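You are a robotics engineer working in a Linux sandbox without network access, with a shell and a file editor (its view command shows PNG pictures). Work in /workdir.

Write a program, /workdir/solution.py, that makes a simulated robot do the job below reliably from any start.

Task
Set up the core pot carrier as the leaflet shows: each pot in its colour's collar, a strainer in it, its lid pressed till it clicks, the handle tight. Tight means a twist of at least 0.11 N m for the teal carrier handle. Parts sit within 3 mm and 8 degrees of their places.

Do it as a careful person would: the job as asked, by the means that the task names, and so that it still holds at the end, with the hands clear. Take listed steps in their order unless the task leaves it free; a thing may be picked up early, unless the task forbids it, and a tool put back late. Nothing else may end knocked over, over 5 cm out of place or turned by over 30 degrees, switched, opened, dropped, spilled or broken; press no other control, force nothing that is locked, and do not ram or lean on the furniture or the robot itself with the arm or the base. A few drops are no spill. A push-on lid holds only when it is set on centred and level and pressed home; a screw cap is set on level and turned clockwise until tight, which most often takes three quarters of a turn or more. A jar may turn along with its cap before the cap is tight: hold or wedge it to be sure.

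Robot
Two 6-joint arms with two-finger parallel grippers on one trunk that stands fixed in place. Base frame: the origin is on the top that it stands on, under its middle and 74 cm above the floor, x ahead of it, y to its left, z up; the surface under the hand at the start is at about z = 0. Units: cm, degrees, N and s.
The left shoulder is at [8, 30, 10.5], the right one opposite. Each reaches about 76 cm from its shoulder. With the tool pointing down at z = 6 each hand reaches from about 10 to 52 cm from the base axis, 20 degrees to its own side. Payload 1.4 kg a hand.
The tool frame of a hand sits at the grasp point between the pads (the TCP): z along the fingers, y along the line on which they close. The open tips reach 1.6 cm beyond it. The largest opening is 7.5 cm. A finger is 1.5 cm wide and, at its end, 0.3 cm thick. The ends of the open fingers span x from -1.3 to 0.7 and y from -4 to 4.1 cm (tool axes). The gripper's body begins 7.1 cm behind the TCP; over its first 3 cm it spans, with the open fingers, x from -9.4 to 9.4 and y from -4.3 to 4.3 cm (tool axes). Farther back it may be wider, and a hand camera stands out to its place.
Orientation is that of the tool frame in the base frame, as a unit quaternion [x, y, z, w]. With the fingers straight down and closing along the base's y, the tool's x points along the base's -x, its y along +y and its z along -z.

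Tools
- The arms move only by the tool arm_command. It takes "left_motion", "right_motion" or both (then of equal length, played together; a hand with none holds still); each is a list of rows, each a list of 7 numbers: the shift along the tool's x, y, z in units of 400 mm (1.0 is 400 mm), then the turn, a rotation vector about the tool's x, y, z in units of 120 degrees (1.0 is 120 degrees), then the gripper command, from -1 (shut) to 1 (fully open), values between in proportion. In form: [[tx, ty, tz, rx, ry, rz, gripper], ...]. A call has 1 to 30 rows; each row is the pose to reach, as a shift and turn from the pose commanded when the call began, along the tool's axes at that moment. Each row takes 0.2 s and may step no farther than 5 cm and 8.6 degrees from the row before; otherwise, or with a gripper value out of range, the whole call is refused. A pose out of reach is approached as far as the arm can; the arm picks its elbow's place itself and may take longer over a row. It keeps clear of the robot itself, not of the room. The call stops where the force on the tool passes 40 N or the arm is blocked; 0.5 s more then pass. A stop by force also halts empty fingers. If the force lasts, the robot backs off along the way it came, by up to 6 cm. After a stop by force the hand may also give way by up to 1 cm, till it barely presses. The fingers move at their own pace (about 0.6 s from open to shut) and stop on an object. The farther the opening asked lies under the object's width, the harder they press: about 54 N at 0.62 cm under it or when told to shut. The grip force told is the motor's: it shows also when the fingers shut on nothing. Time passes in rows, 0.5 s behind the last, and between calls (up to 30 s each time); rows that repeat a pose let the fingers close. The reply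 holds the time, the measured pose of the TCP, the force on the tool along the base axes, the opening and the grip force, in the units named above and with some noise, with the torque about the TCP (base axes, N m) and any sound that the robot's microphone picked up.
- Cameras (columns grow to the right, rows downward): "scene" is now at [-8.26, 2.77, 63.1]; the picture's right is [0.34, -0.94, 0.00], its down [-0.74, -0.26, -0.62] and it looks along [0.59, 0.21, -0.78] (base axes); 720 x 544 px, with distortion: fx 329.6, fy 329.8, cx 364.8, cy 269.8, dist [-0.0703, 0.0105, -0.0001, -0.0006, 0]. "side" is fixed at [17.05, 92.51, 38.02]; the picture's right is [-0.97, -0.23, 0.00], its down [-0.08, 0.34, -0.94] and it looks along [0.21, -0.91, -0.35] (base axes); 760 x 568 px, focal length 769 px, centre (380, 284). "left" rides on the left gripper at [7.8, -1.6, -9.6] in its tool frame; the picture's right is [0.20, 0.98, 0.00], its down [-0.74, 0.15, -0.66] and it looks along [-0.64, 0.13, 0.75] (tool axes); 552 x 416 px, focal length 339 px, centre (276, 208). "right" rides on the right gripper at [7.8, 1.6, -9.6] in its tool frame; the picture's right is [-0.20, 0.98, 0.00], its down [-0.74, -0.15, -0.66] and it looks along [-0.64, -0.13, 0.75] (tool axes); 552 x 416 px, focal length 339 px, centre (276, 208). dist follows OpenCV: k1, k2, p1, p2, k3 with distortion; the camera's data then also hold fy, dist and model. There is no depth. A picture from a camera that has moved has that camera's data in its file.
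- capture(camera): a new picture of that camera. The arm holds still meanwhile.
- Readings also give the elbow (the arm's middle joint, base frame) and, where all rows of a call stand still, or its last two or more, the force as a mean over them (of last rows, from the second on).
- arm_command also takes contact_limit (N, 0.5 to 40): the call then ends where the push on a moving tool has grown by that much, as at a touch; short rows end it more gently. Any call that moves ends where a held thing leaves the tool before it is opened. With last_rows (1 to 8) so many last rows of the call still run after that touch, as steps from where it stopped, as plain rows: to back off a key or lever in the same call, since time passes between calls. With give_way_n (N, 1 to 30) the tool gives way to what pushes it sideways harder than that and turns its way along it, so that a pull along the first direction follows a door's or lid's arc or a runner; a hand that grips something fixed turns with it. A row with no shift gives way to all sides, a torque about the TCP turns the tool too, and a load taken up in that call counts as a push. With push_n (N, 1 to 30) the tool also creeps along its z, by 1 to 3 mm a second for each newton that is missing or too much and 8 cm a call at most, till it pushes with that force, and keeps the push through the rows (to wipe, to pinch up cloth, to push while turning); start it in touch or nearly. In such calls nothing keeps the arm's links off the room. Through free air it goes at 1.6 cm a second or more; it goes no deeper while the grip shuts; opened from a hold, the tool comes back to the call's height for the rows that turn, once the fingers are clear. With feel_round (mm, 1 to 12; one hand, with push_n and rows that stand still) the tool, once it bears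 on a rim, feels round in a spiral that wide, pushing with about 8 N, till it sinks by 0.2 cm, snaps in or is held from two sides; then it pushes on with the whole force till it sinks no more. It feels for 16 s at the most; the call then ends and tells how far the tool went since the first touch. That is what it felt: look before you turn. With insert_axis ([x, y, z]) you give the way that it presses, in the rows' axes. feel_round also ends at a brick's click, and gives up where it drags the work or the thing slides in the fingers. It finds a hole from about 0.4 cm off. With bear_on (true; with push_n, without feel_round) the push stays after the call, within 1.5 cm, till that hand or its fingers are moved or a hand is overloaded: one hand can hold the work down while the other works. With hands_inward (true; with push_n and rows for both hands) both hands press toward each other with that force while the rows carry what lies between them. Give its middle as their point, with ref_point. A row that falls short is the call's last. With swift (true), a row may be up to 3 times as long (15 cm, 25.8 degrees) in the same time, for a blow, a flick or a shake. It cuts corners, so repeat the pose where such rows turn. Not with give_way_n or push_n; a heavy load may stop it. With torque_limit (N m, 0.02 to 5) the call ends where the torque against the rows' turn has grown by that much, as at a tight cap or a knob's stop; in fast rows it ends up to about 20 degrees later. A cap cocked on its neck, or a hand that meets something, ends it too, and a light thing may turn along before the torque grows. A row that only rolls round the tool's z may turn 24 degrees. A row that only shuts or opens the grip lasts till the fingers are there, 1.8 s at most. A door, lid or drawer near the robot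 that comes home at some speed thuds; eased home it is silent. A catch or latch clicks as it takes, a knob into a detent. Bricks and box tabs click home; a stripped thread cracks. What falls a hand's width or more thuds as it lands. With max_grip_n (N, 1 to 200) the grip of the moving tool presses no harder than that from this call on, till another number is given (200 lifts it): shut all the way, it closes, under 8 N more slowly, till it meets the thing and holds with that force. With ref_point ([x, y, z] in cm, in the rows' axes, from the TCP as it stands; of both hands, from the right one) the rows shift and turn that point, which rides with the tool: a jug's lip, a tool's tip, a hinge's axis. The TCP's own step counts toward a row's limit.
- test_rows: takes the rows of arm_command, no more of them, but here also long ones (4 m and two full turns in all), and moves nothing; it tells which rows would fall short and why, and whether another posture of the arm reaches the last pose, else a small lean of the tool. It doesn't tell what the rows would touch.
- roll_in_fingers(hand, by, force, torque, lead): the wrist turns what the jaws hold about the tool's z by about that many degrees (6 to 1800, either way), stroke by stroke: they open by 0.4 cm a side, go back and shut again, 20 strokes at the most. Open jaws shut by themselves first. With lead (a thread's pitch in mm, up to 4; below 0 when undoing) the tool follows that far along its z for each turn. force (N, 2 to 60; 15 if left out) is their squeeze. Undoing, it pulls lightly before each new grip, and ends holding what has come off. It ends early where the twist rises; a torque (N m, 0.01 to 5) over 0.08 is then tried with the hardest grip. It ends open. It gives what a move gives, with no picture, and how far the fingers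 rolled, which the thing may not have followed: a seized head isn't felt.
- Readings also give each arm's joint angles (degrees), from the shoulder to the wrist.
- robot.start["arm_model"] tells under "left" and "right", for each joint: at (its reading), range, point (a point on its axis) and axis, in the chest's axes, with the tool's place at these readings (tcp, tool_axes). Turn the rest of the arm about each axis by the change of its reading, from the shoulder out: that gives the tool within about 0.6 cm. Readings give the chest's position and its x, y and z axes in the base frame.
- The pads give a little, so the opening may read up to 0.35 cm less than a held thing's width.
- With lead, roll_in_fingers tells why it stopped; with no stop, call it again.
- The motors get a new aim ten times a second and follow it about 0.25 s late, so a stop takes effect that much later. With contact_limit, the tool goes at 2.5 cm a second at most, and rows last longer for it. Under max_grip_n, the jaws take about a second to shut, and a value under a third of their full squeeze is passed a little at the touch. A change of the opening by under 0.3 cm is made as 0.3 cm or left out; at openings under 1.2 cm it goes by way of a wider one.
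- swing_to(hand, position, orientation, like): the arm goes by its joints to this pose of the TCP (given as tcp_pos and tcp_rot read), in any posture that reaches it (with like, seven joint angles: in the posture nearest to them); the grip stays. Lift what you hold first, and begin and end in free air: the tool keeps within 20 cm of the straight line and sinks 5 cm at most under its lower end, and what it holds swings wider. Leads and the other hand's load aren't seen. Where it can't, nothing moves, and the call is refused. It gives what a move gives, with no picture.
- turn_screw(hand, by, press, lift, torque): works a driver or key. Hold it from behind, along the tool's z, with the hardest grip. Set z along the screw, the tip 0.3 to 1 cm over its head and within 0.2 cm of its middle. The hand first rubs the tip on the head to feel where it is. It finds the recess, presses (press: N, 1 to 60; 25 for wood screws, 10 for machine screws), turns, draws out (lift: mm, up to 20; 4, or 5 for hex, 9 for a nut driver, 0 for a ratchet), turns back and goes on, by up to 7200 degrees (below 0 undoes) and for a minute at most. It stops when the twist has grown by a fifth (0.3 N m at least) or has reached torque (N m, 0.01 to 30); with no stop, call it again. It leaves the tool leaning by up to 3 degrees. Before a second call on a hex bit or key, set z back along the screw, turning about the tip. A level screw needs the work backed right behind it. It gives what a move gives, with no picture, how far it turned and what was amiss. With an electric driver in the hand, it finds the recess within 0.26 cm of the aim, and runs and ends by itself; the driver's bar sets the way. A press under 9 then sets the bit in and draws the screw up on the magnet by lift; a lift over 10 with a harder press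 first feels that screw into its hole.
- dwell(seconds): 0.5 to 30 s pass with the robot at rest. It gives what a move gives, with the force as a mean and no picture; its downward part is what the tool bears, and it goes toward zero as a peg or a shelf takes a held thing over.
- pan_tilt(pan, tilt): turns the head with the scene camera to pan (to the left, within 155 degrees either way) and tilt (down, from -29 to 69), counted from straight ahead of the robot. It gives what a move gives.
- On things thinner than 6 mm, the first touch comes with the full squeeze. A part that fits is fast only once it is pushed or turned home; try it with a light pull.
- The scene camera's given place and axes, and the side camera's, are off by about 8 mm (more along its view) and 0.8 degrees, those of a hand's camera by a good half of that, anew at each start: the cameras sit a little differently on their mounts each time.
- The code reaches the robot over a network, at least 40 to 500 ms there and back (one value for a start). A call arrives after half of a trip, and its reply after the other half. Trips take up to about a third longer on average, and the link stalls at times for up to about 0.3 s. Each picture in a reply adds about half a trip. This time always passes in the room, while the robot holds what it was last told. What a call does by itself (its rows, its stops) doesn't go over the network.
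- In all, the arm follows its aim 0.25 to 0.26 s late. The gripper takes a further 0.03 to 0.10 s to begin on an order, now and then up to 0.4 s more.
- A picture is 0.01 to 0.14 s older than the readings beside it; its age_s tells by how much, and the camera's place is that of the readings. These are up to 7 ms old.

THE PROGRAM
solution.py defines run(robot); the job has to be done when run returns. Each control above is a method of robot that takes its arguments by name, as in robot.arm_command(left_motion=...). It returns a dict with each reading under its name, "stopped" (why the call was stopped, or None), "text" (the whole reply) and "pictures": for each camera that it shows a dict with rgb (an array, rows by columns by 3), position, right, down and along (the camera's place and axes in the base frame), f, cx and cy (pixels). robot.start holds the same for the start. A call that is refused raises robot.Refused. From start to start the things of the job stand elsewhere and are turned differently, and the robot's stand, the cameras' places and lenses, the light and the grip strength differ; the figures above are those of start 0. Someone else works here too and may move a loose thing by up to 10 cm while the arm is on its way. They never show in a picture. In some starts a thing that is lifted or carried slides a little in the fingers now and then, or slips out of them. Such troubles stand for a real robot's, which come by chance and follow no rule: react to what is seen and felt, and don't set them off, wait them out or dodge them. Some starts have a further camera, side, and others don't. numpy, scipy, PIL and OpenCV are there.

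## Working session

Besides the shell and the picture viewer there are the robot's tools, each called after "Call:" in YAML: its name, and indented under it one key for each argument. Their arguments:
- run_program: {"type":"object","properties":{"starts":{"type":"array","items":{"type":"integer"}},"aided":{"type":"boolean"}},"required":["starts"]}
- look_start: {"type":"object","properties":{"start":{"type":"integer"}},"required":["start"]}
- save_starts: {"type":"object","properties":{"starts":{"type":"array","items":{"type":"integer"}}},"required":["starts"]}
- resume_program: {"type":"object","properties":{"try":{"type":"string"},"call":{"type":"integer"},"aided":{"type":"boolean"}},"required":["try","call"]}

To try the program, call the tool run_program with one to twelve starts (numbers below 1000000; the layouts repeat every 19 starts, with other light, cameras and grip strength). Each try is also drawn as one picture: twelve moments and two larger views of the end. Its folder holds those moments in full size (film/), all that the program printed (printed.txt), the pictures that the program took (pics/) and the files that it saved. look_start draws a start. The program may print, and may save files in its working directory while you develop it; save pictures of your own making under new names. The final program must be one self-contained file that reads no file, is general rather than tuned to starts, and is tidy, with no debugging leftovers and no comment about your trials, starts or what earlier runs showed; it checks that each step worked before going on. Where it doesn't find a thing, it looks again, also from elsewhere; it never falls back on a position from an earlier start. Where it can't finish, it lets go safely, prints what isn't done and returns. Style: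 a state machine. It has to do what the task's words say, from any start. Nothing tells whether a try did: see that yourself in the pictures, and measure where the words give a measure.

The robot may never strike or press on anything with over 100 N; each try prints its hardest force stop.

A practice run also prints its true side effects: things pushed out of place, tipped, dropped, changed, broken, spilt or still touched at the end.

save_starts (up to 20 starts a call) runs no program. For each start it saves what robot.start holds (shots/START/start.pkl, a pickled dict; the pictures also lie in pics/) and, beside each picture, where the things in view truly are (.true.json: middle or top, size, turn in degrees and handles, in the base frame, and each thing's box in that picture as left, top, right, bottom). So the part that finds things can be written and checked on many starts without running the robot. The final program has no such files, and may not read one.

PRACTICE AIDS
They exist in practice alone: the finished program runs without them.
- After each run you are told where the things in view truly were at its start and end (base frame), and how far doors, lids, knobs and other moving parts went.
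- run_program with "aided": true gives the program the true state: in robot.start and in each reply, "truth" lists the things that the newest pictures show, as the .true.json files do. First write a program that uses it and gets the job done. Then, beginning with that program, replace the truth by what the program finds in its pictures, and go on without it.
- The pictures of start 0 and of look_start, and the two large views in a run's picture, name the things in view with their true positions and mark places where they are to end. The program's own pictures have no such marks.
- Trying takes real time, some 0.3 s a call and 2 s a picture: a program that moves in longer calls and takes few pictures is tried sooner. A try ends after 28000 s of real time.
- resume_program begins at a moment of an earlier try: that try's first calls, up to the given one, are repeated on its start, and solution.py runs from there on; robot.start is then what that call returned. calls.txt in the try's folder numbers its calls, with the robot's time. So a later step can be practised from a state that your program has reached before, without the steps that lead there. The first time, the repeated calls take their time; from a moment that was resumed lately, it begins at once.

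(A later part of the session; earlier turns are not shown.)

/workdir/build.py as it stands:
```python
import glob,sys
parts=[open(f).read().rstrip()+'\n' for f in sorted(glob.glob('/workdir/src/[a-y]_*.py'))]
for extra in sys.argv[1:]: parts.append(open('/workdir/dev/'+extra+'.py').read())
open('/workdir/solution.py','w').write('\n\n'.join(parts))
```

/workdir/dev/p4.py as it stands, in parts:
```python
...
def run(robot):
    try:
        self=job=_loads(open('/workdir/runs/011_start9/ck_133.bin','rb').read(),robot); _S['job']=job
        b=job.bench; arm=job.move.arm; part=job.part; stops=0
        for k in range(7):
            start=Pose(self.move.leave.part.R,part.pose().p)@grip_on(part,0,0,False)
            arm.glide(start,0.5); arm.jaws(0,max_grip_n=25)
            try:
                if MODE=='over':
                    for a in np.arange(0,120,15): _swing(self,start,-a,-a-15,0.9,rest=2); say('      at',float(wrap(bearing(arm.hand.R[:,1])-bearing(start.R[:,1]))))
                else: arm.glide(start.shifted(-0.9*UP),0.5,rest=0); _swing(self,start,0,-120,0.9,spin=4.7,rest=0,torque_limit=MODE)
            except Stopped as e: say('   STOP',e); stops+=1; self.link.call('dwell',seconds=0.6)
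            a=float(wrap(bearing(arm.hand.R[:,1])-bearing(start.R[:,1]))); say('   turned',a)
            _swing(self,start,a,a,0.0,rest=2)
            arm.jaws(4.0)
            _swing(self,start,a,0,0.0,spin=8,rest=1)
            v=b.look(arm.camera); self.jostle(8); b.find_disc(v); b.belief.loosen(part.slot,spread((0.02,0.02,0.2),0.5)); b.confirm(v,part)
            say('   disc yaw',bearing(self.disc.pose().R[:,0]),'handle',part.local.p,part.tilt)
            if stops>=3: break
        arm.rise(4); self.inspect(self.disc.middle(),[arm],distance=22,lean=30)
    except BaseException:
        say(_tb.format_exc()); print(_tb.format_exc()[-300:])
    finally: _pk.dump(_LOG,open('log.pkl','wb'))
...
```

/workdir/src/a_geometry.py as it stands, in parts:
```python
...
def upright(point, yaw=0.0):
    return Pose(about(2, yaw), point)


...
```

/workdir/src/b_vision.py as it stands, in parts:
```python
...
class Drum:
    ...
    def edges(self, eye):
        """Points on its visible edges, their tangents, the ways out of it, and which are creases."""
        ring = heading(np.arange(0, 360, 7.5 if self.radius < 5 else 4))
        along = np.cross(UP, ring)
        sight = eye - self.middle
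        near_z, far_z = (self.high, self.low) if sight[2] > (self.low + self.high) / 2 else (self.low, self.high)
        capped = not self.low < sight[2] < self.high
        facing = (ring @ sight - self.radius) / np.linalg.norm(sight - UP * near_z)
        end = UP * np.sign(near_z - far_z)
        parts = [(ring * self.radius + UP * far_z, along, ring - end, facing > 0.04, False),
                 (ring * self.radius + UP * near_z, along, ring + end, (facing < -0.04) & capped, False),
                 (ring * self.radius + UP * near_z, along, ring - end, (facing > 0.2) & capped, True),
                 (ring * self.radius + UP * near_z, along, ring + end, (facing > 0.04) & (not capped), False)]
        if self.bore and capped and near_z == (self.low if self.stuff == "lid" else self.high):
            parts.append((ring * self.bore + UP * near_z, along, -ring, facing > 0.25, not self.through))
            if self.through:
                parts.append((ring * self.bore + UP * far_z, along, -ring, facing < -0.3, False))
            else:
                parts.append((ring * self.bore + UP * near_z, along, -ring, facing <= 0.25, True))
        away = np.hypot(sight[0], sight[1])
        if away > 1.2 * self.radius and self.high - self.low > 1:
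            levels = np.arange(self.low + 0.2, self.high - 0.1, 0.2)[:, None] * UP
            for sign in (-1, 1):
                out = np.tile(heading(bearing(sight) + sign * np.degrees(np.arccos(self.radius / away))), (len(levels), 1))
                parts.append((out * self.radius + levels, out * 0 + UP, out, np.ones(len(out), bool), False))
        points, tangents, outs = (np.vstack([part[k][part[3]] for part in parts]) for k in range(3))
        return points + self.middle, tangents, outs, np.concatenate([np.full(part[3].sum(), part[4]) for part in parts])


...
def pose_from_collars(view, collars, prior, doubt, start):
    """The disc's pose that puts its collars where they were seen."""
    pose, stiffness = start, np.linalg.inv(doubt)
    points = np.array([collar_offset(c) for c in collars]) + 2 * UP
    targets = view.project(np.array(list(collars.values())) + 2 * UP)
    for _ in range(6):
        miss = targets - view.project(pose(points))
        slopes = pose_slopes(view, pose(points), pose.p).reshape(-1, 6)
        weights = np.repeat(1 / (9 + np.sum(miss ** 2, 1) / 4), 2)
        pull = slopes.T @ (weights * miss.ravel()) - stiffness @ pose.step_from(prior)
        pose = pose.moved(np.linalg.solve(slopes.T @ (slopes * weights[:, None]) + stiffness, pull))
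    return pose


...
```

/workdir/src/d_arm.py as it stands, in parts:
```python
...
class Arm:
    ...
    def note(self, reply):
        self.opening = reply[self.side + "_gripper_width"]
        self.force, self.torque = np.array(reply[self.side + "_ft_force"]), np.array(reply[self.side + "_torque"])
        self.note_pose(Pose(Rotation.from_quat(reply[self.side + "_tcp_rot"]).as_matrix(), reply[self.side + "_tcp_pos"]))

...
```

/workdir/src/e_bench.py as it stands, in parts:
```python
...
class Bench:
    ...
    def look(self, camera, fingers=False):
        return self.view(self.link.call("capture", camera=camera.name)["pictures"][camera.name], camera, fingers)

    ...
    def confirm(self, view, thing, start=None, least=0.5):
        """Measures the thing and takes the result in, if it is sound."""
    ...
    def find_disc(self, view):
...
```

```bash
cd /workdir; grep -v "pic \|CHOOSE" runs/012_start9/notes.txt | cut -c1-200 | sed 's/arm r //'
```

```text
  #1 t301.6 n2 [ 26.55 -20.2    8.91] F [ 0.3 -0.4 -0.7] Tz 0.03 w 3.98 g 0.0   
  #2 t303.6 n2 [ 26.69 -20.21   8.91] F [-0.8 -0.3  0. ] Tz -0.06 w 2.5 g 21.5   
  #3 t305.5 n6 [ 26.7  -20.23   8.8 ] F [-0.4  0.9  7.2] Tz 0.03 w 2.52 g 22.0   
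      at -14.455762321961231
  #4 t307.4 n6 [ 26.68 -20.21   8.79] F [ 0.2 -1.2  4.5] Tz 0.03 w 2.52 g 22.5   
      at -29.372318335470624
  #5 t309.3 n6 [ 26.68 -20.23   8.78] F [-1.1  0.1  4.8] Tz 0.02 w 2.52 g 22.0   
      at -44.9239764607249
  #6 t311.2 n6 [ 26.68 -20.24   8.77] F [-1.5  1.7  6. ] Tz 0.05 w 2.52 g 21.4   
      at -59.983502816190935
  #7 t313.2 n6 [ 26.69 -20.22   8.77] F [1.4 1.3 7.3] Tz 0.07 w 2.5 g 21.3   
      at -74.86255598546322
  #8 t315.1 n6 [ 26.68 -20.19   8.77] F [0.3 0.3 5.6] Tz 0.05 w 2.5 g 21.4   
      at -89.94278385373524
  #9 t317.1 n6 [ 26.7  -20.19   8.76] F [1.6 1.6 6.5] Tz 0.07 w 2.5 g 21.3   
      at -104.76945548275457
  #10 t319.0 n6 [ 26.68 -20.18   8.77] F [1.5 0.2 6.5] Tz 0.09 w 2.52 g 22.2   
      at -119.93384769268917
   turned -119.93384769268917
  #11 t320.4 n3 [ 26.61 -20.19   8.81] F [-1.4  0.  -2.9] Tz 0.0 w 2.5 g 21.1   
  #12 t321.7 n2 [ 26.59 -20.09   8.87] F [-1.  -1.6 -0.4] Tz -0.02 w 3.89 g 0.0   
  #13 t325.6 n16 [ 26.31 -20.14   8.74] F [ 0.2 -0.6  0.6] Tz 0.0 w 3.89 g 0.1   
      ok  disc sup 0.96/344 chi 0 step [ 0.02  0.   -0.01] [ 0.1 -0.   0. ] at [ 26.63 -20.14   0.  ] tilt 0.0
      ok  centre handle sup 0.70/204 chi 0 step [ 0.01  0.04 -0.1 ] [ 0.  -0.1 -0. ] at [ 26.64 -20.11   1.51] tilt 0.2 loc [-0.02 -0.03  1.5 ]
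   disc yaw -161.59137876105976 handle [-0.02 -0.03  1.5 ] 0.22364831002567487
  #15 t327.2 n2 [ 26.7  -20.22   8.75] F [-1.3 -0.1 -0.3] Tz 0.0 w 3.89 g 0.0   
  #16 t329.1 n2 [ 26.8  -20.24   8.75] F [-1.8  0.1 -0.3] Tz 0.04 w 2.5 g 21.4   
  #17 t331.0 n6 [ 26.78 -20.19   8.65] F [-0.9  0.1  4.3] Tz 0.04 w 2.5 g 22.0   
      at -14.469730140661227
  #18 t332.9 n6 [ 26.77 -20.18   8.63] F [-0.8  1.   5. ] Tz 0.05 w 2.5 g 21.0   
      at -29.745701329482415
  #19 t334.9 n6 [ 26.75 -20.18   8.62] F [-0.1 -1.   4.3] Tz 0.06 w 2.5 g 21.8   
      at -44.5730388135552
  #20 t336.9 n6 [ 26.74 -20.18   8.6 ] F [ 0.  -0.6  4.9] Tz 0.04 w 2.5 g 21.3   
      at -59.62990516970153
  #21 t338.8 n6 [ 26.74 -20.19   8.62] F [2.7 2.2 6. ] Tz 0.04 w 2.47 g 21.4   
      at -74.99818506503505
  #22 t340.7 n6 [ 26.74 -20.12   8.63] F [-0.5 -1.   2.5] Tz 0.03 w 2.47 g 20.5   
      at -89.94630880313045
  #23 t342.6 n6 [ 26.73 -20.14   8.61] F [-0.3 -0.4  3.9] Tz 0.04 w 2.47 g 21.0   
      at -105.11416857393995
  #24 t344.6 n6 [ 26.74 -20.15   8.59] F [ 1.1 -0.3  6. ] Tz 0.05 w 2.47 g 21.3   
      at -119.9411852328711
   turned -119.9411852328711
  #25 t346.0 n3 [ 26.71 -20.17   8.64] F [-2.2 -1.1 -2.2] Tz 0.0 w 2.47 g 20.9   
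  #26 t347.1 n2 [ 26.73 -20.14   8.64] F [-0.4  0.1 -0.6] Tz -0.01 w 3.98 g 0.1   
  #27 t351.2 n17 [ 26.43 -20.29   8.75] F [4.  1.5 1.2] Tz -0.01 w 3.98 g 0.1   
      ok  disc sup 0.95/353 chi 1 step [0.01 0.04 0.04] [ 0.1 -0.  -0. ] at [ 26.64 -20.11   0.  ] tilt 0.0
      ok  centre handle sup 0.73/207 chi 0 step [ 0.    0.02 -0.05] [-0. -0. -0.] at [ 26.64 -20.07   1.48] tilt 0.2 loc [-0.02 -0.03  1.47]
   disc yaw -161.59826835914882 handle [-0.02 -0.03  1.47] 0.24192703045311117
  #29 t352.9 n2 [ 26.68 -20.11   8.71] F [-0.1  0.5  0.4] Tz 0.01 w 3.98 g 0.1   
  #30 t354.8 n2 [ 26.75 -20.18   8.69] F [0.7 0.3 0.5] Tz -0.03 w 2.5 g 21.1   
  #31 t356.7 n6 [ 26.75 -20.2    8.6 ] F [-0.8 -0.5  5.6] Tz 0.05 w 2.5 g 21.9   
      at -14.873679120932366
  #32 t358.7 n6 [ 26.75 -20.2    8.59] F [-1.7  0.   4.3] Tz 0.04 w 2.5 g 21.6   
      at -30.16085260268204
  #33 t360.6 n6 [ 26.75 -20.17   8.61] F [-0.9 -1.2  4.8] Tz 0.03 w 2.5 g 21.5   
      at -45.03555000066589
  #34 t362.5 n6 [ 26.73 -20.12   8.6 ] F [-1.  -0.8  4.8] Tz 0.02 w 2.5 g 21.9   
      at -59.877528662549196
  #35 t364.4 n6 [ 26.75 -20.19   8.56] F [1.1 0.7 6.2] Tz 0.06 w 2.47 g 21.4   
      at -74.8854201680036
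  #36 t366.4 n6 [ 26.74 -20.14   8.56] F [1.1 0.3 5.5] Tz 0.04 w 2.47 g 21.2   
      at -89.95154210714534
  #37 t368.4 n6 [ 26.72 -20.15   8.55] F [1.2 0.9 6. ] Tz 0.01 w 2.47 g 20.9   
      at -104.89136880696945
  #38 t370.3 n6 [ 26.72 -20.14   8.54] F [ 0.2 -0.2  6.2] Tz 0.03 w 2.5 g 21.3   
      at -119.71663710067577
   turned -119.71663710067577
  #39 t371.6 n3 [ 26.65 -20.11   8.61] F [-1.3 -1.5 -2. ] Tz -0.04 w 2.47 g 21.1   
  #40 t372.9 n2 [ 26.67 -20.08   8.64] F [-1.4 -0.6 -0.7] Tz -0.02 w 3.98 g 0.0   
  #41 t376.8 n16 [ 26.29 -20.18   8.82] F [ 1.5 -0.4  1. ] Tz -0.02 w 3.98 g 0.0   
      ok  disc sup 0.96/349 chi 0 step [-0.01  0.    0.01] [ 0.1 -0.  -0. ] at [ 26.62 -20.11   0.  ] tilt 0.0
      ok  centre handle sup 0.71/206 chi 0 step [ 0.01  0.02 -0.07] [ 0.1  0.  -0. ] at [ 26.63 -20.07   1.44] tilt 0.2 loc [-0.02 -0.04  1.43]
   disc yaw -161.61055814948375 handle [-0.02 -0.04  1.43] 0.23406021599370774
  #43 t378.4 n2 [ 26.58 -20.24   8.85] F [-1.4 -1.  -0.9] Tz -0.03 w 3.98 g 0.1   
  #44 t380.5 n2 [ 26.75 -20.26   8.83] F [0.  0.1 0.9] Tz 0.04 w 2.5 g 21.5   
  #45 t382.4 n6 [ 26.73 -20.22   8.76] F [-1.4 -0.6  5.2] Tz 0.04 w 2.52 g 21.9   
      at -14.883069118123046
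  #46 t384.3 n6 [ 26.72 -20.19   8.75] F [-0.9  0.1  7. ] Tz 0.05 w 2.52 g 21.9   
      at -29.742758753942667
  #47 t386.3 n6 [ 26.71 -20.19   8.74] F [-2.1 -0.6  5.8] Tz 0.06 w 2.52 g 21.7   
      at -44.7784188262153
  #48 t388.2 n6 [ 26.7  -20.22   8.72] F [ 0.  -0.1  7. ] Tz 0.07 w 2.52 g 21.9   
      at -59.771482531847724
  #49 t390.2 n6 [ 26.7  -20.21   8.71] F [ 1.4 -0.2  7.3] Tz 0.05 w 2.5 g 21.5   
      at -74.75886459905091
  #50 t392.1 n6 [ 26.68 -20.19   8.71] F [1.5 0.2 6.8] Tz 0.05 w 2.5 g 21.0   
      at -89.83704966416529
  #51 t394.1 n6 [ 26.68 -20.15   8.71] F [1.  0.6 6.7] Tz 0.06 w 2.5 g 22.4   
      at -104.8905299233005
  #52 t396.0 n6 [ 26.72 -20.14   8.7 ] F [ 0.4 -0.6  5.6] Tz 0.06 w 2.5 g 21.8   
      at -119.71741159687711
   turned -119.71741159687711
  #53 t397.4 n3 [ 26.7  -20.16   8.73] F [-1.8 -0.6  0. ] Tz 0.0 w 2.5 g 21.3   
  #54 t398.7 n2 [ 26.69 -20.14   8.76] F [-2.4  0.4 -0.1] Tz -0.01 w 4.01 g 0.1   
  #55 t402.6 n16 [ 26.38 -20.16   8.77] F [-0.8 -0.8  0.1] Tz -0.04 w 4.01 g 0.0   
      ok  disc sup 0.96/346 chi 0 step [ 0.01 -0.01  0.  ] [ 0.1 -0.  -0. ] at [ 26.63 -20.14   0.  ] tilt 0.0
      ok  centre handle sup 0.72/209 chi 0 step [ 0.01  0.02 -0.07] [0. 0. 0.] at [ 26.64 -20.09   1.4 ] tilt 0.2 loc [-0.03 -0.04  1.39]
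   disc yaw -161.6139316868782 handle [-0.03 -0.04  1.39] 0.23810588473396382
  #57 t404.1 n2 [ 26.7  -20.22   8.77] F [ 0.1 -1.  -0.4] Tz 0.01 w 4.01 g 0.0   
  #58 t406.1 n2 [ 26.75 -20.15   8.76] F [-0.2  0.1  0.6] Tz 0.03 w 2.5 g 21.2   
  #59 t408.0 n6 [ 26.74 -20.18   8.67] F [-0.6  0.5  5.6] Tz 0.07 w 2.5 g 21.5   
      at -14.567360385141683
  #60 t410.0 n6 [ 26.74 -20.17   8.66] F [-1.1 -0.4  5.4] Tz 0.07 w 2.5 g 21.9   
      at -29.598202376118422
  #61 t412.0 n6 [ 26.78 -20.16   8.64] F [-1.3  0.2  4.6] Tz 0.02 w 2.5 g 21.6   
      at -45.0405459068985
  #62 t413.9 n6 [ 26.77 -20.14   8.63] F [-0.4  0.2  6. ] Tz 0.04 w 2.5 g 21.7   
      at -59.880467098507765
  #63 t415.8 n6 [ 26.79 -20.16   8.63] F [0.2 0.1 7.2] Tz 0.06 w 2.5 g 21.4   
      at -74.88735038766619
  #64 t417.7 n6 [ 26.78 -20.17   8.64] F [0.8 0.8 6.6] Tz 0.05 w 2.47 g 21.3   
      at -89.95154218596481
  #65 t419.7 n6 [ 26.79 -20.2    8.65] F [0.6 1.2 6.9] Tz 0.02 w 2.47 g 21.0   
      at -105.00156109065313
  #66 t421.6 n6 [ 26.77 -20.18   8.65] F [2.6 0.4 7.7] Tz 0.04 w 2.47 g 21.6   
      at -120.0810049213791
   turned -120.0810049213791
  #67 t422.9 n3 [ 26.75 -20.15   8.67] F [-1.8 -0.6  0.1] Tz 0.02 w 2.47 g 21.5   
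  #68 t424.4 n2 [ 26.75 -20.15   8.68] F [-1.2 -0.1 -1.1] Tz -0.02 w 3.98 g 0.0   
  #69 t428.4 n16 [ 26.5  -20.19   8.8 ] F [ 1.2  0.6 -0.3] Tz -0.01 w 3.98 g 0.0   
      ok  disc sup 0.95/347 chi 0 step [0.02 0.01 0.01] [ 0.1 -0.  -0. ] at [ 26.65 -20.14   0.  ] tilt 0.0
      ok  centre handle sup 0.72/214 chi 0 step [ 0.    0.01 -0.05] [ 0. -0.  0.] at [ 26.66 -20.09   1.36] tilt 0.2 loc [-0.03 -0.04  1.36]
   disc yaw -161.6358833600559 handle [-0.03 -0.04  1.36] 0.23427241992666561
  #71 t429.9 n2 [ 26.64 -20.28   8.77] F [ 0.4 -0.9 -0.8] Tz -0.02 w 3.98 g 0.1   
  #72 t431.9 n2 [ 26.77 -20.21   8.8 ] F [-1.9 -0.6  0.7] Tz 0.02 w 2.47 g 21.4   
  #73 t433.8 n6 [ 26.73 -20.21   8.7 ] F [-0.4  0.9  7.6] Tz 0.06 w 2.5 g 22.0   
      at -14.720202349416269
  #74 t435.7 n6 [ 26.72 -20.19   8.69] F [-0.6 -0.4  6.8] Tz 0.04 w 2.5 g 21.3   
      at -29.74858365745908
  #75 t437.6 n6 [ 26.75 -20.16   8.68] F [-0.4  0.1  7.1] Tz 0.07 w 2.5 g 21.8   
      at -44.78855047324711
  #76 t439.6 n6 [ 26.75 -20.17   8.67] F [-0.4  0.2  6.7] Tz 0.05 w 2.47 g 21.4   
      at -59.62961613646608
  #77 t441.5 n6 [ 26.74 -20.16   8.65] F [0.7 1.1 7. ] Tz 0.04 w 2.47 g 21.5   
      at -75.00324839678923
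  #78 t443.4 n6 [ 26.74 -20.16   8.66] F [1.7 0.5 6.4] Tz 0.04 w 2.47 g 21.0   
      at -89.83813221685307
  #79 t445.3 n6 [ 26.74 -20.13   8.65] F [1.3 0.4 7.7] Tz 0.06 w 2.47 g 21.3   
      at -104.88847280267348
  #80 t447.2 n6 [ 26.74 -20.1    8.64] F [ 1.  -1.1  6.9] Tz 0.07 w 2.47 g 20.9   
      at -119.60811408556602
   turned -119.60811408556602
  #81 t448.6 n3 [ 26.71 -20.15   8.68] F [-2.2 -0.7  0. ] Tz -0.05 w 2.47 g 21.2   
  #82 t449.9 n2 [ 26.7  -20.1    8.68] F [-1.1  0.   0. ] Tz 0.02 w 3.96 g 0.0   
  #83 t453.8 n16 [ 26.57 -20.14   8.68] F [-0.7 -0.2 -0.6] Tz -0.05 w 3.96 g 0.0   
      ok  disc sup 0.94/346 chi 0 step [-0.01 -0.    0.01] [ 0.1 -0.  -0.1] at [ 26.64 -20.14   0.  ] tilt 0.0
      ok  centre handle sup 0.73/215 chi 0 step [ 0.    0.01 -0.05] [-0. -0.  0.] at [ 26.65 -20.1    1.33] tilt 0.3 loc [-0.03 -0.04  1.32]
   disc yaw -161.69575869347534 handle [-0.03 -0.04  1.32] 0.25119305410096676
  #85 t455.4 n2 [ 26.78 -20.19   8.64] F [-0.5 -0.4  0.1] Tz 0.01 w 3.96 g 0.1   
  #86 t457.3 n2 [ 26.78 -20.24   8.62] F [0.3 0.3 0.7] Tz -0.01 w 2.5 g 21.3   
  #87 t459.2 n6 [ 26.75 -20.22   8.5 ] F [-1.3 -1.1  6. ] Tz 0.02 w 2.52 g 22.3   
      at -14.721597481991381
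  #88 t461.2 n6 [ 26.74 -20.18   8.49] F [-2.1 -0.9  4.7] Tz 0.0 w 2.52 g 21.8   
      at -30.00271123966226
  #89 t463.1 n6 [ 26.72 -20.17   8.48] F [-0.8 -0.9  5.7] Tz 0.02 w 2.52 g 22.1   
      at -44.67009395300187
  #90 t465.0 n6 [ 26.72 -20.15   8.47] F [-2.  -0.8  4.7] Tz 0.01 w 2.52 g 22.4   
      at -59.87890713479442
  #91 t467.0 n6 [ 26.72 -20.18   8.47] F [1.6 0.5 7. ] Tz 0.05 w 2.5 g 21.6   
      at -74.64774461829812
  #92 t468.9 n6 [ 26.7  -20.14   8.47] F [2.4 0.2 7.5] Tz 0.03 w 2.5 g 21.4   
      at -89.95427564721281
  #93 t470.8 n6 [ 26.72 -20.15   8.45] F [1.6 0.6 6.1] Tz 0.05 w 2.5 g 21.1   
      at -104.66518902721461
  #94 t472.8 n6 [ 26.71 -20.18   8.45] F [0.2 2.1 5.5] Tz 0.06 w 2.52 g 22.2   
      at -120.09248220226937
   turned -120.09248220226937
  #95 t474.1 n3 [ 26.64 -20.08   8.49] F [-2.6 -2.5 -1. ] Tz 0.0 w 2.5 g 21.2   
  #96 t475.4 n2 [ 26.67 -20.08   8.5 ] F [-0.7 -0.6 -0.3] Tz 0.03 w 4.01 g 0.0   
  #97 t479.6 n17 [ 26.57 -20.13   8.65] F [ 1.1  0.3 -0.6] Tz 0.0 w 4.01 g 0.1   
      ok  disc sup 0.95/347 chi 0 step [0.   0.02 0.02] [ 0.1 -0.   0.1] at [ 26.63 -20.13   0.  ] tilt 0.0
      ok  centre handle sup 0.76/218 chi 0 step [-0.    0.   -0.03] [0. 0. 0.] at [ 26.64 -20.08   1.29] tilt 0.2 loc [-0.03 -0.04  1.29]
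   disc yaw -161.6475193233797 handle [-0.03 -0.04  1.29] 0.2478627388172044
  #99 t481.6 n4 [ 26.52 -20.06  12.69] F [-0.4 -0.6 -0.6] Tz 0.02 w 4.01 g 0.2   
  #100 t485.5 n16 [ 18.44 -20.67  11.99] F [-0.1  0.6  0. ] Tz 0.05 w 7.39 g 0.1   
      ok  disc sup 0.91/618 chi 8 step [ 0.16 -0.12  0.03] [-0.1  0.1 -0.2] at [ 26.68 -20.19   0.  ] tilt 0.0
```

```bash
cd /workdir && tail -5 runs/012_start9/calls.txt && python - <<'EOF'
s=open('/workdir/dev/p4.py').read()
s=s.replace("stops=0\n","""stops=0
        arm.note(robot.start) if 'right_tcp_pos' in robot.start else None
        arm.command=arm.read; arm.command_known=False; part.local=upright((0,0,1.3))
        v=b.look(arm.camera); b.find_disc(v); b.confirm(v,part)
""",1).replace("range(7)","range(6)")
open('/workdir/dev/p4.py','w').write(s)
EOF
python build.py z_debug p4
```

```text
230 479.6 s arm_command
231 479.8 s capture
232 481.6 s arm_command
233 485.5 s arm_command
234 485.7 s capture
```

Call:
resume_program:
  try: "012_start9"
  call: 230
  aided: true

```text
start 9: the program ran to its end; ended at 641 s after 88 calls; force stops 0; side effects: none; picture: runs/013_start9/film.png
truly, at the start (base frame, cm): carrier disc middle [27.7, -19.6, 1.1], turned 110.0 degrees; red core pot middle [33.3, -45.4, 1.9], turned -93.0 degrees; white core strainer middle [40.0, -45.8, 2.2], turned -93.0 degrees; orange core pot middle [32.8, 10.8, 1.9], turned -90.0 degrees; white core strainer middle [39.5, 10.8, 2.2], turned -90.0 degrees; yellow core pot middle [32.8, -2.8, 1.9], turned -90.0 degrees; white core strainer middle [39.5, -2.8, 2.2], turned -90.0 degrees; white core strainer middle [39.6, -52.6, 2.2], turned -93.0 degrees; blue core pot middle [33.7, -38.6, 1.9], turned -93.0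 degrees; white core strainer middle [40.4, -39.0, 2.2], turned -93.0 degrees; purple core pot middle [32.8, 4.0, 1.9], turned -90.0 degrees; white core strainer middle [39.5, 4.0, 2.2], turned -90.0 degrees; pale blue pot lid middle [26.6, -45.0, 1.3], turned -93.0 degrees; pale blue pot lid middle [26.1, 10.8, 1.3], turned -90.0 degrees; pale blue pot lid middle [26.1, -2.8, 1.3], turned -90.0 degrees; pale blue pot lid middle [26.2, -51.8, 1.3], turned -93.0 degrees
truly, at the end (base frame, cm): carrier disc middle [27.6, -19.5, 1.1], turned 108.0 degrees; red core pot middle [33.3, -45.4, 1.9], turned -93.0 degrees; white core strainer middle [40.0, -45.8, 2.2], turned -93.0 degrees; orange core pot middle [32.8, 10.8, 1.9], turned -90.0 degrees; white core strainer middle [39.5, 10.8, 2.2], turned -90.0 degrees; yellow core pot middle [32.8, -2.8, 1.9], turned -90.0 degrees; white core strainer middle [39.5, -2.8, 2.2], turned -90.0 degrees; white core strainer middle [39.6, -52.6, 2.2], turned -93.0 degrees; blue core pot middle [33.7, -38.6, 1.9], turned -93.0 degrees; white core strainer middle [40.4, -39.0, 2.2], turned -93.0 degrees; purple core pot middle [32.8, 4.0, 1.9], turned -90.0 degrees; white core strainer middle [39.5, 4.0, 2.2], turned -90.0 degrees; pale blue pot lid middle [26.6, -45.0, 1.3], turned -93.0 degrees; pale blue pot lid middle [26.1, 10.8, 1.3], turned -90.0 degrees; pale blue pot lid middle [26.1, -2.8, 1.3], turned -90.0 degrees; pale blue pot lid middle [26.2, -51.8, 1.3], turned -93.0 degrees
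```

```bash
cd /workdir; grep -v "pic \|CHOOSE" runs/013_start9/notes.txt | cut -c1-200 | sed 's/arm r //' | awk '/^      at/{printf " at %.0f\n",$2; next} /^  #/{printf "%s%s",(p?"\n":""),$0; p=1; next} {print; p=0}' | grep -v '^$'
```

```text
      ok  disc sup 0.95/348 chi 1 step [0.02 0.02 0.01] [ 0.1 -0.   0. ] at [ 26.62 -20.13   0.  ] tilt 0.0
      ok  centre handle sup 0.75/218 chi 2 step [ 0.02  0.05 -0.04] [-0.2  0.2  0. ] at [ 26.62 -20.12   1.31] tilt 0.1 loc [-0.01 -0.01  1.31]
  #2 t481.2 n2 [ 26.6  -20.23   8.65] F [ 0.1  0.  -0.8] Tz -0.01 w 4.01 g 0.0   
  #3 t483.1 n2 [ 26.74 -20.21   8.69] F [0.  0.4 0. ] Tz -0.01 w 2.5 g 21.3   
  #4 t485.0 n6 [ 26.7  -20.22   8.6 ] F [-0.4 -1.   5.7] Tz 0.08 w 2.5 g 21.8    at -14
  #5 t486.9 n6 [ 26.7  -20.21   8.58] F [-1.4 -0.1  6.1] Tz 0.02 w 2.5 g 21.5    at -30
  #6 t488.9 n6 [ 26.69 -20.22   8.59] F [-0.9 -0.8  5.1] Tz 0.05 w 2.5 g 21.7    at -45
  #7 t490.8 n6 [ 26.68 -20.21   8.56] F [-1.6  0.1  5.4] Tz 0.05 w 2.5 g 21.1    at -60
  #8 t492.7 n6 [ 26.69 -20.17   8.55] F [-0.9 -0.1  6. ] Tz 0.01 w 2.47 g 21.2    at -75
  #9 t494.6 n6 [ 26.68 -20.14   8.56] F [2.6 1.  6.3] Tz 0.06 w 2.47 g 20.9    at -89
  #10 t496.5 n6 [ 26.67 -20.17   8.55] F [2.1 0.  5.4] Tz 0.03 w 2.47 g 21.1    at -105
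  #11 t498.4 n6 [ 26.68 -20.14   8.54] F [ 2.3 -0.3  6.3] Tz 0.05 w 2.47 g 21.1    at -119
   turned -119.4557593680895
  #12 t499.9 n3 [ 26.64 -20.14   8.6 ] F [-0.5 -1.  -1.8] Tz -0.04 w 2.47 g 20.2   
  #13 t501.3 n2 [ 26.64 -20.11   8.66] F [-1.   0.7 -0.3] Tz -0.04 w 3.98 g 0.0   
  #14 t505.2 n16 [ 26.41 -20.17   8.72] F [1.9 0.9 0.9] Tz 0.02 w 3.98 g 0.1         ok  disc sup 0.95/350 chi 0 step [0.04 0.05 0.01] [ 0.1 -0.  -0. ] at [ 26.65 -20.1    0.  ] tilt 0.0
      ok  centre handle sup 0.73/208 chi 0 step [ 0.01  0.05 -0.07] [-0.1  0.1 -0. ] at [ 26.65 -20.07   1.3 ] tilt 0.1 loc [-0.01 -0.02  1.3 ]
   disc yaw -161.63542297012447 handle [-0.01 -0.02  1.3 ] 0.12697342805250758
  #16 t506.8 n2 [ 26.69 -20.14   8.72] F [0.3 0.9 0.6] Tz 0.0 w 3.98 g 0.1   
  #17 t508.9 n2 [ 26.73 -20.21   8.73] F [-0.3 -1.1  0.8] Tz 0.0 w 2.47 g 20.9   
  #18 t511.0 n6 [ 26.71 -20.23   8.64] F [1.2 0.7 6.4] Tz 0.05 w 2.5 g 22.4    at -14
  #19 t512.9 n6 [ 26.72 -20.24   8.62] F [-1.   1.3  7. ] Tz 0.06 w 2.5 g 21.5    at -29
  #20 t514.8 n6 [ 26.69 -20.18   8.62] F [-0.4 -0.7  5.1] Tz 0.06 w 2.47 g 21.5    at -44
  #21 t516.7 n6 [ 26.69 -20.17   8.63] F [0.4 1.  6.3] Tz 0.05 w 2.47 g 21.8    at -60
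  #22 t518.7 n6 [ 26.72 -20.21   8.6 ] F [1.2 1.3 7.7] Tz 0.07 w 2.47 g 21.8    at -75
  #23 t520.6 n6 [ 26.69 -20.19   8.6 ] F [1.9 0.2 6.7] Tz 0.07 w 2.47 g 21.3    at -90
  #24 t522.6 n6 [ 26.72 -20.19   8.6 ] F [0.6 1.3 4.7] Tz 0.03 w 2.47 g 21.4    at -105
  #25 t524.5 n6 [ 26.7  -20.16   8.6 ] F [2.3 0.3 5.9] Tz 0.02 w 2.47 g 21.3    at -120
   turned -119.94077798584598
  #26 t525.9 n3 [ 26.62 -20.06   8.62] F [-0.7 -2.   0.3] Tz 0.01 w 2.47 g 21.6   
  #27 t527.2 n2 [ 26.55 -20.04   8.7 ] F [-1.6 -0.8 -1.1] Tz -0.02 w 3.98 g 0.2   
  #28 t531.1 n16 [ 26.56 -20.34   8.73] F [ 1.1 -0.4 -0.5] Tz 0.03 w 3.98 g 0.1         ok  disc sup 0.94/351 chi 1 step [-0.02 -0.01  0.03] [ 0.1 -0.   0. ] at [ 26.62 -20.11   0.  ] tilt 0.0
      ok  centre handle sup 0.75/218 chi 0 step [ 0.    0.03 -0.06] [-0.   0.1  0. ] at [ 26.63 -20.09   1.28] tilt 0.2 loc [-0.01 -0.02  1.28]
   disc yaw -161.6344476997214 handle [-0.01 -0.02  1.28] 0.18023380372570522
  #30 t532.8 n2 [ 26.64 -20.15   8.64] F [-0.2  0.5  0.4] Tz 0.01 w 3.98 g 0.1   
  #31 t535.0 n2 [ 26.72 -20.13   8.61] F [-0.8 -0.5 -0.1] Tz 0.0 w 2.5 g 21.5   
  #32 t537.0 n6 [ 26.77 -20.18   8.55] F [-2.3 -0.1  4.8] Tz 0.04 w 2.52 g 21.6    at -14
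  #33 t539.0 n6 [ 26.76 -20.15   8.55] F [-0.6  1.7  6.6] Tz 0.03 w 2.52 g 22.0    at -30
  #34 t540.9 n6 [ 26.75 -20.13   8.53] F [ 1.2 -0.2  6.6] Tz 0.02 w 2.52 g 21.7    at -45
  #35 t542.8 n6 [ 26.74 -20.13   8.53] F [-1.1 -0.6  5.8] Tz 0.0 w 2.52 g 22.3    at -60
  #36 t544.7 n6 [ 26.77 -20.18   8.52] F [0.3 1.6 7.2] Tz 0.05 w 2.52 g 21.7    at -75
  #37 t546.7 n6 [ 26.72 -20.13   8.52] F [2.3 0.1 7. ] Tz 0.04 w 2.5 g 21.7    at -90
  #38 t548.7 n6 [ 26.74 -20.18   8.49] F [0.  0.7 6. ] Tz 0.12 w 2.5 g 21.6    at -104
  #39 t550.6 n6 [ 26.75 -20.19   8.49] F [1.  0.5 7.2] Tz 0.13 w 2.5 g 21.5    at -119
   turned -118.65365221978499
  #40 t551.9 n3 [ 26.66 -20.16   8.55] F [-1.5 -1.7 -4.4] Tz -0.01 w 2.5 g 21.2   
  #41 t553.3 n2 [ 26.66 -20.14   8.55] F [-1.  -0.4 -0.8] Tz 0.03 w 4.01 g 0.1   
  #42 t557.2 n16 [ 26.41 -20.06   8.61] F [1.2 1.1 0.3] Tz -0.01 w 4.01 g 0.0         ok  disc sup 0.95/350 chi 0 step [0.02 0.02 0.01] [ 0.1 -0.  -0. ] at [ 26.64 -20.1    0.  ] tilt 0.0
      ok  centre handle sup 0.72/209 chi 0 step [ 0.01  0.02 -0.06] [ 0. -0. -0.] at [ 26.64 -20.07   1.25] tilt 0.2 loc [-0.01 -0.02  1.24]
   disc yaw -161.65099721811137 handle [-0.01 -0.02  1.24] 0.17535810957461778
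  #44 t558.8 n2 [ 26.56 -20.2    8.63] F [-1.2 -0.6 -0.3] Tz 0.01 w 4.01 g 0.0   
  #45 t560.7 n2 [ 26.71 -20.26   8.63] F [ 0.3 -0.3  1.6] Tz 0.03 w 2.5 g 21.5   
  #46 t562.6 n6 [ 26.67 -20.4    8.55] F [-0.2 -1.1  5.6] Tz 0.2 w 2.5 g 21.7    at -13
  #47 t564.6 n6 [ 26.6  -20.48   8.48] F [0.5 0.7 7. ] Tz 0.28 w 2.5 g 21.9    at -28
  #48 t566.6 n6 [ 26.45 -20.52   8.48] F [-1.8  0.4  4.8] Tz 0.27 w 2.47 g 20.4    at -43
  #49 t568.6 n6 [ 26.57 -20.32   8.45] F [-1.7 -0.1  4.2] Tz 0.17 w 2.5 g 22.3    at -58
  #50 t570.5 n6 [ 26.67 -20.27   8.42] F [1.5 1.  6.7] Tz 0.25 w 2.5 g 21.8    at -73
  #51 t572.5 n6 [ 26.71 -20.22   8.36] F [0.4 0.4 5.4] Tz 0.19 w 2.47 g 21.3    at -88
  #52 t574.4 n6 [ 26.93 -20.25   8.35] F [3.1 0.9 4.9] Tz 0.2 w 2.5 g 21.4    at -104
  #53 t576.4 n6 [ 26.81 -20.17   8.31] F [ 2.  -0.2  5.1] Tz 0.3 w 2.5 g 21.8    at -118
   turned -118.0790909228501
  #54 t577.8 n3 [ 26.73 -20.07   8.34] F [-1.4 -1.2 -0.2] Tz 0.11 w 2.5 g 21.1   
  #55 t579.1 n2 [ 26.75 -20.     8.39] F [-1.2  0.2 -1.6] Tz 0.04 w 3.98 g 0.0   
  #56 t583.0 n16 [ 26.52 -20.15   8.71] F [0.6 0.6 0.7] Tz -0.01 w 3.98 g 0.0         ok  disc sup 0.95/346 chi 0 step [ 0.01  0.03 -0.01] [ 0.1  0.  -1.3] at [ 26.64 -20.08   0.  ] tilt 0.0
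      ok  centre handle sup 0.75/219 chi 0 step [ 0.01  0.02 -0.05] [ 0.  0. -0.] at [ 26.65 -20.05   1.23] tilt 0.2 loc [-0.02 -0.03  1.23]
   disc yaw -162.97057669884023 handle [-0.02 -0.03  1.23] 0.1760315407644471
  #58 t584.7 n2 [ 26.55 -20.06   8.66] F [0.3 0.1 1.4] Tz 0.03 w 3.98 g 0.1   
  #59 t586.7 n2 [ 26.73 -20.05   8.65] F [-0.6 -0.1  1.2] Tz -0.03 w 2.47 g 21.0   
  #60 t588.6 n6 [ 26.71 -20.34   8.61] F [-1.9 -0.3  5.9] Tz 0.25 w 2.5 g 23.1    at -13
  #61 t590.6 n6 [ 26.62 -20.41   8.51] F [-1.6  0.3  6.4] Tz 0.3 w 2.5 g 22.9    at -28
  #62 t592.5 n6 [ 26.55 -20.33   8.47] F [-0.4 -0.4  5.8] Tz 0.24 w 2.47 g 21.9    at -43
  #63 t594.4 n6 [ 26.58 -20.26   8.48] F [-0.5 -0.5  4.4] Tz 0.27 w 2.5 g 22.9    at -58
  #64 t596.4 n6 [ 26.51 -20.23   8.47] F [1.2 0.2 6.3] Tz 0.36 w 2.5 g 22.5    at -73
  #65 t598.3 n6 [ 26.77 -20.17   8.48] F [1.1 0.3 6.4] Tz 0.22 w 2.47 g 20.8    at -88
  #66 t600.2 n6 [ 26.98 -20.21   8.47] F [ 1.8 -0.3  7.6] Tz 0.29 w 2.5 g 22.8    at -103
  #67 t602.1 n6 [ 26.74 -20.13   8.45] F [ 0.6 -0.1  5.8] Tz 0.33 w 2.5 g 22.7    at -117
   turned -117.47316482303404
  #68 t603.5 n3 [ 26.61 -20.08   8.52] F [-1.5 -1.3 -1.1] Tz 0.06 w 2.5 g 23.0   
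  #69 t604.8 n2 [ 26.65 -20.08   8.53] F [-1.  -0.2 -0.5] Tz 0.04 w 4.01 g 0.0   
  #70 t608.8 n16 [ 26.48 -20.16   8.65] F [0.2 0.6 0.1] Tz -0.02 w 4.01 g 0.1         ok  disc sup 0.95/349 chi 0 step [-0.03  0.    0.  ] [ 0.1  0.  -0.1] at [ 26.61 -20.09   0.  ] tilt 0.0
      ok  centre handle sup 0.73/219 chi 0 step [ 0.    0.01 -0.01] [0. 0. 0.] at [ 26.62 -20.05   1.24] tilt 0.2 loc [-0.02 -0.03  1.23]
   disc yaw -163.1038695027536 handle [-0.02 -0.03  1.23] 0.17470464844004413
  #72 t610.3 n2 [ 26.57 -20.23   8.64] F [ 1.   0.4 -0.4] Tz 0.03 w 4.01 g 0.1   
  #73 t612.2 n2 [ 26.7  -20.15   8.59] F [-0.5 -0.3 -0.2] Tz -0.02 w 2.47 g 20.6   
  #74 t614.2 n6 [ 26.67 -20.36   8.5 ] F [-0.9 -0.8  4.1] Tz 0.25 w 2.5 g 22.8    at -13
  #75 t616.1 n6 [ 26.6  -20.38   8.47] F [-1.9 -1.   5.1] Tz 0.31 w 2.5 g 22.2    at -28
  #76 t618.0 n6 [ 26.44 -20.42   8.45] F [-0.9 -1.7  4.1] Tz 0.22 w 2.47 g 21.3    at -44
  #77 t619.9 n6 [ 26.5  -20.29   8.44] F [-0.1  0.3  5.2] Tz 0.22 w 2.5 g 21.8    at -58
  #78 t621.9 n6 [ 26.45 -20.23   8.42] F [ 0.2 -0.2  6.4] Tz 0.32 w 2.5 g 22.1    at -73
  #79 t623.8 n6 [ 26.44 -20.13   8.49] F [ 0.1 -0.1  5. ] Tz 0.19 w 2.47 g 21.0    at -88
  #80 t625.8 n6 [ 26.57 -20.13   8.5 ] F [1.3 0.6 6. ] Tz 0.22 w 2.5 g 22.8    at -103
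  #81 t627.7 n6 [ 26.77 -20.17   8.48] F [-0.2 -1.1  5.6] Tz 0.31 w 2.5 g 22.5    at -117
   turned -117.47181406826093
  #82 t629.0 n3 [ 26.72 -20.07   8.53] F [-0.1 -0.8 -0.3] Tz 0.07 w 2.5 g 22.3   
  #83 t630.3 n2 [ 26.63 -20.03   8.51] F [-0.9 -1.6 -0.4] Tz 0.0 w 3.98 g 0.0   
  #84 t634.3 n16 [ 26.5  -20.06   8.67] F [0.3 1.5 0. ] Tz -0.01 w 3.98 g 0.0         ok  disc sup 0.94/346 chi 0 step [0.03 0.01 0.01] [ 0. -0.  0.] at [ 26.64 -20.09   0.  ] tilt 0.0
      ok  centre handle sup 0.73/212 chi 0 step [ 0.    0.02 -0.05] [-0.  -0.1  0. ] at [ 26.65 -20.05   1.22] tilt 0.2 loc [-0.02 -0.03  1.21]
   disc yaw -163.07061556307542 handle [-0.02 -0.03  1.21] 0.15916864394009692
  #86 t636.4 n4 [ 26.52 -19.93  12.55] F [-1.4 -1.9 -3.1] Tz -0.03 w 3.98 g 0.0   
  #87 t640.4 n16 [ 18.42 -20.57  12.08] F [ 0.4 -0.3  1.3] Tz 0.01 w 7.49 g 0.0         ok  disc sup 0.91/607 chi 4 step [ 0.11 -0.11  0.01] [-0.   0.1 -0.2] at [ 26.68 -20.14   0.  ] tilt 0.0
```

```bash
cd /workdir && tail -4 runs/013_start9/calls.txt && python - <<'EOF'
s=open('/workdir/dev/p4.py').read()
s=s.replace("range(6)","range(3)").replace("max_grip_n=25","max_grip_n=(36,50,200)[k]").replace("-a-15,0.9,rest=2","-a-15,(1.4,2.2,3.0)[k],rest=2")
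open('/workdir/dev/p4.py','w').write(s)
EOF
python build.py z_debug p4
```

```text
315 634.6 s capture
316 636.4 s arm_command
317 640.4 s arm_command
318 640.6 s capture
```

Call:
resume_program:
  try: "013_start9"
  call: 314
  aided: true

```text
start 9: the program ran to its end; ended at 717 s after 46 calls; force stops 0; side effects: none; picture: runs/014_start9/film.png
truly, at the start (base frame, cm): carrier disc middle [27.7, -19.6, 1.1], turned 110.0 degrees; red core pot middle [33.3, -45.4, 1.9], turned -93.0 degrees; white core strainer middle [40.0, -45.8, 2.2], turned -93.0 degrees; orange core pot middle [32.8, 10.8, 1.9], turned -90.0 degrees; white core strainer middle [39.5, 10.8, 2.2], turned -90.0 degrees; yellow core pot middle [32.8, -2.8, 1.9], turned -90.0 degrees; white core strainer middle [39.5, -2.8, 2.2], turned -90.0 degrees; white core strainer middle [39.6, -52.6, 2.2], turned -93.0 degrees; blue core pot middle [33.7, -38.6, 1.9], turned -93.0 degrees; white core strainer middle [40.4, -39.0, 2.2], turned -93.0 degrees; purple core pot middle [32.8, 4.0, 1.9], turned -90.0 degrees; white core strainer middle [39.5, 4.0, 2.2], turned -90.0 degrees; pale blue pot lid middle [26.6, -45.0, 1.3], turned -93.0 degrees; pale blue pot lid middle [26.1, 10.8, 1.3], turned -90.0 degrees; pale blue pot lid middle [26.1, -2.8, 1.3], turned -90.0 degrees; pale blue pot lid middle [26.2, -51.8, 1.3], turned -93.0 degrees
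truly, at the end (base frame, cm): carrier disc middle [26.4, -19.8, 1.1], turned 95.0 degrees; red core pot middle [33.3, -45.4, 1.9], turned -93.0 degrees; white core strainer middle [40.0, -45.8, 2.2], turned -93.0 degrees; orange core pot middle [32.8, 10.8, 1.9], turned -90.0 degrees; white core strainer middle [39.5, 10.8, 2.2], turned -90.0 degrees; yellow core pot middle [32.8, -2.8, 1.9], turned -90.0 degrees; white core strainer middle [39.5, -2.8, 2.2], turned -90.0 degrees; white core strainer middle [39.6, -52.6, 2.2], turned -93.0 degrees; blue core pot middle [33.7, -38.6, 1.9], turned -93.0 degrees; white core strainer middle [40.4, -39.0, 2.2], turned -93.0 degrees; purple core pot middle [32.8, 4.0, 1.9], turned -90.0 degrees; white core strainer middle [39.5, 4.0, 2.2], turned -90.0 degrees; pale blue pot lid middle [26.6, -45.0, 1.3], turned -93.0 degrees; pale blue pot lid middle [26.1, 10.8, 1.3], turned -90.0 degrees; pale blue pot lid middle [26.1, -2.8, 1.3], turned -90.0 degrees; pale blue pot lid middle [26.2, -51.8, 1.3], turned -93.0 degrees
```

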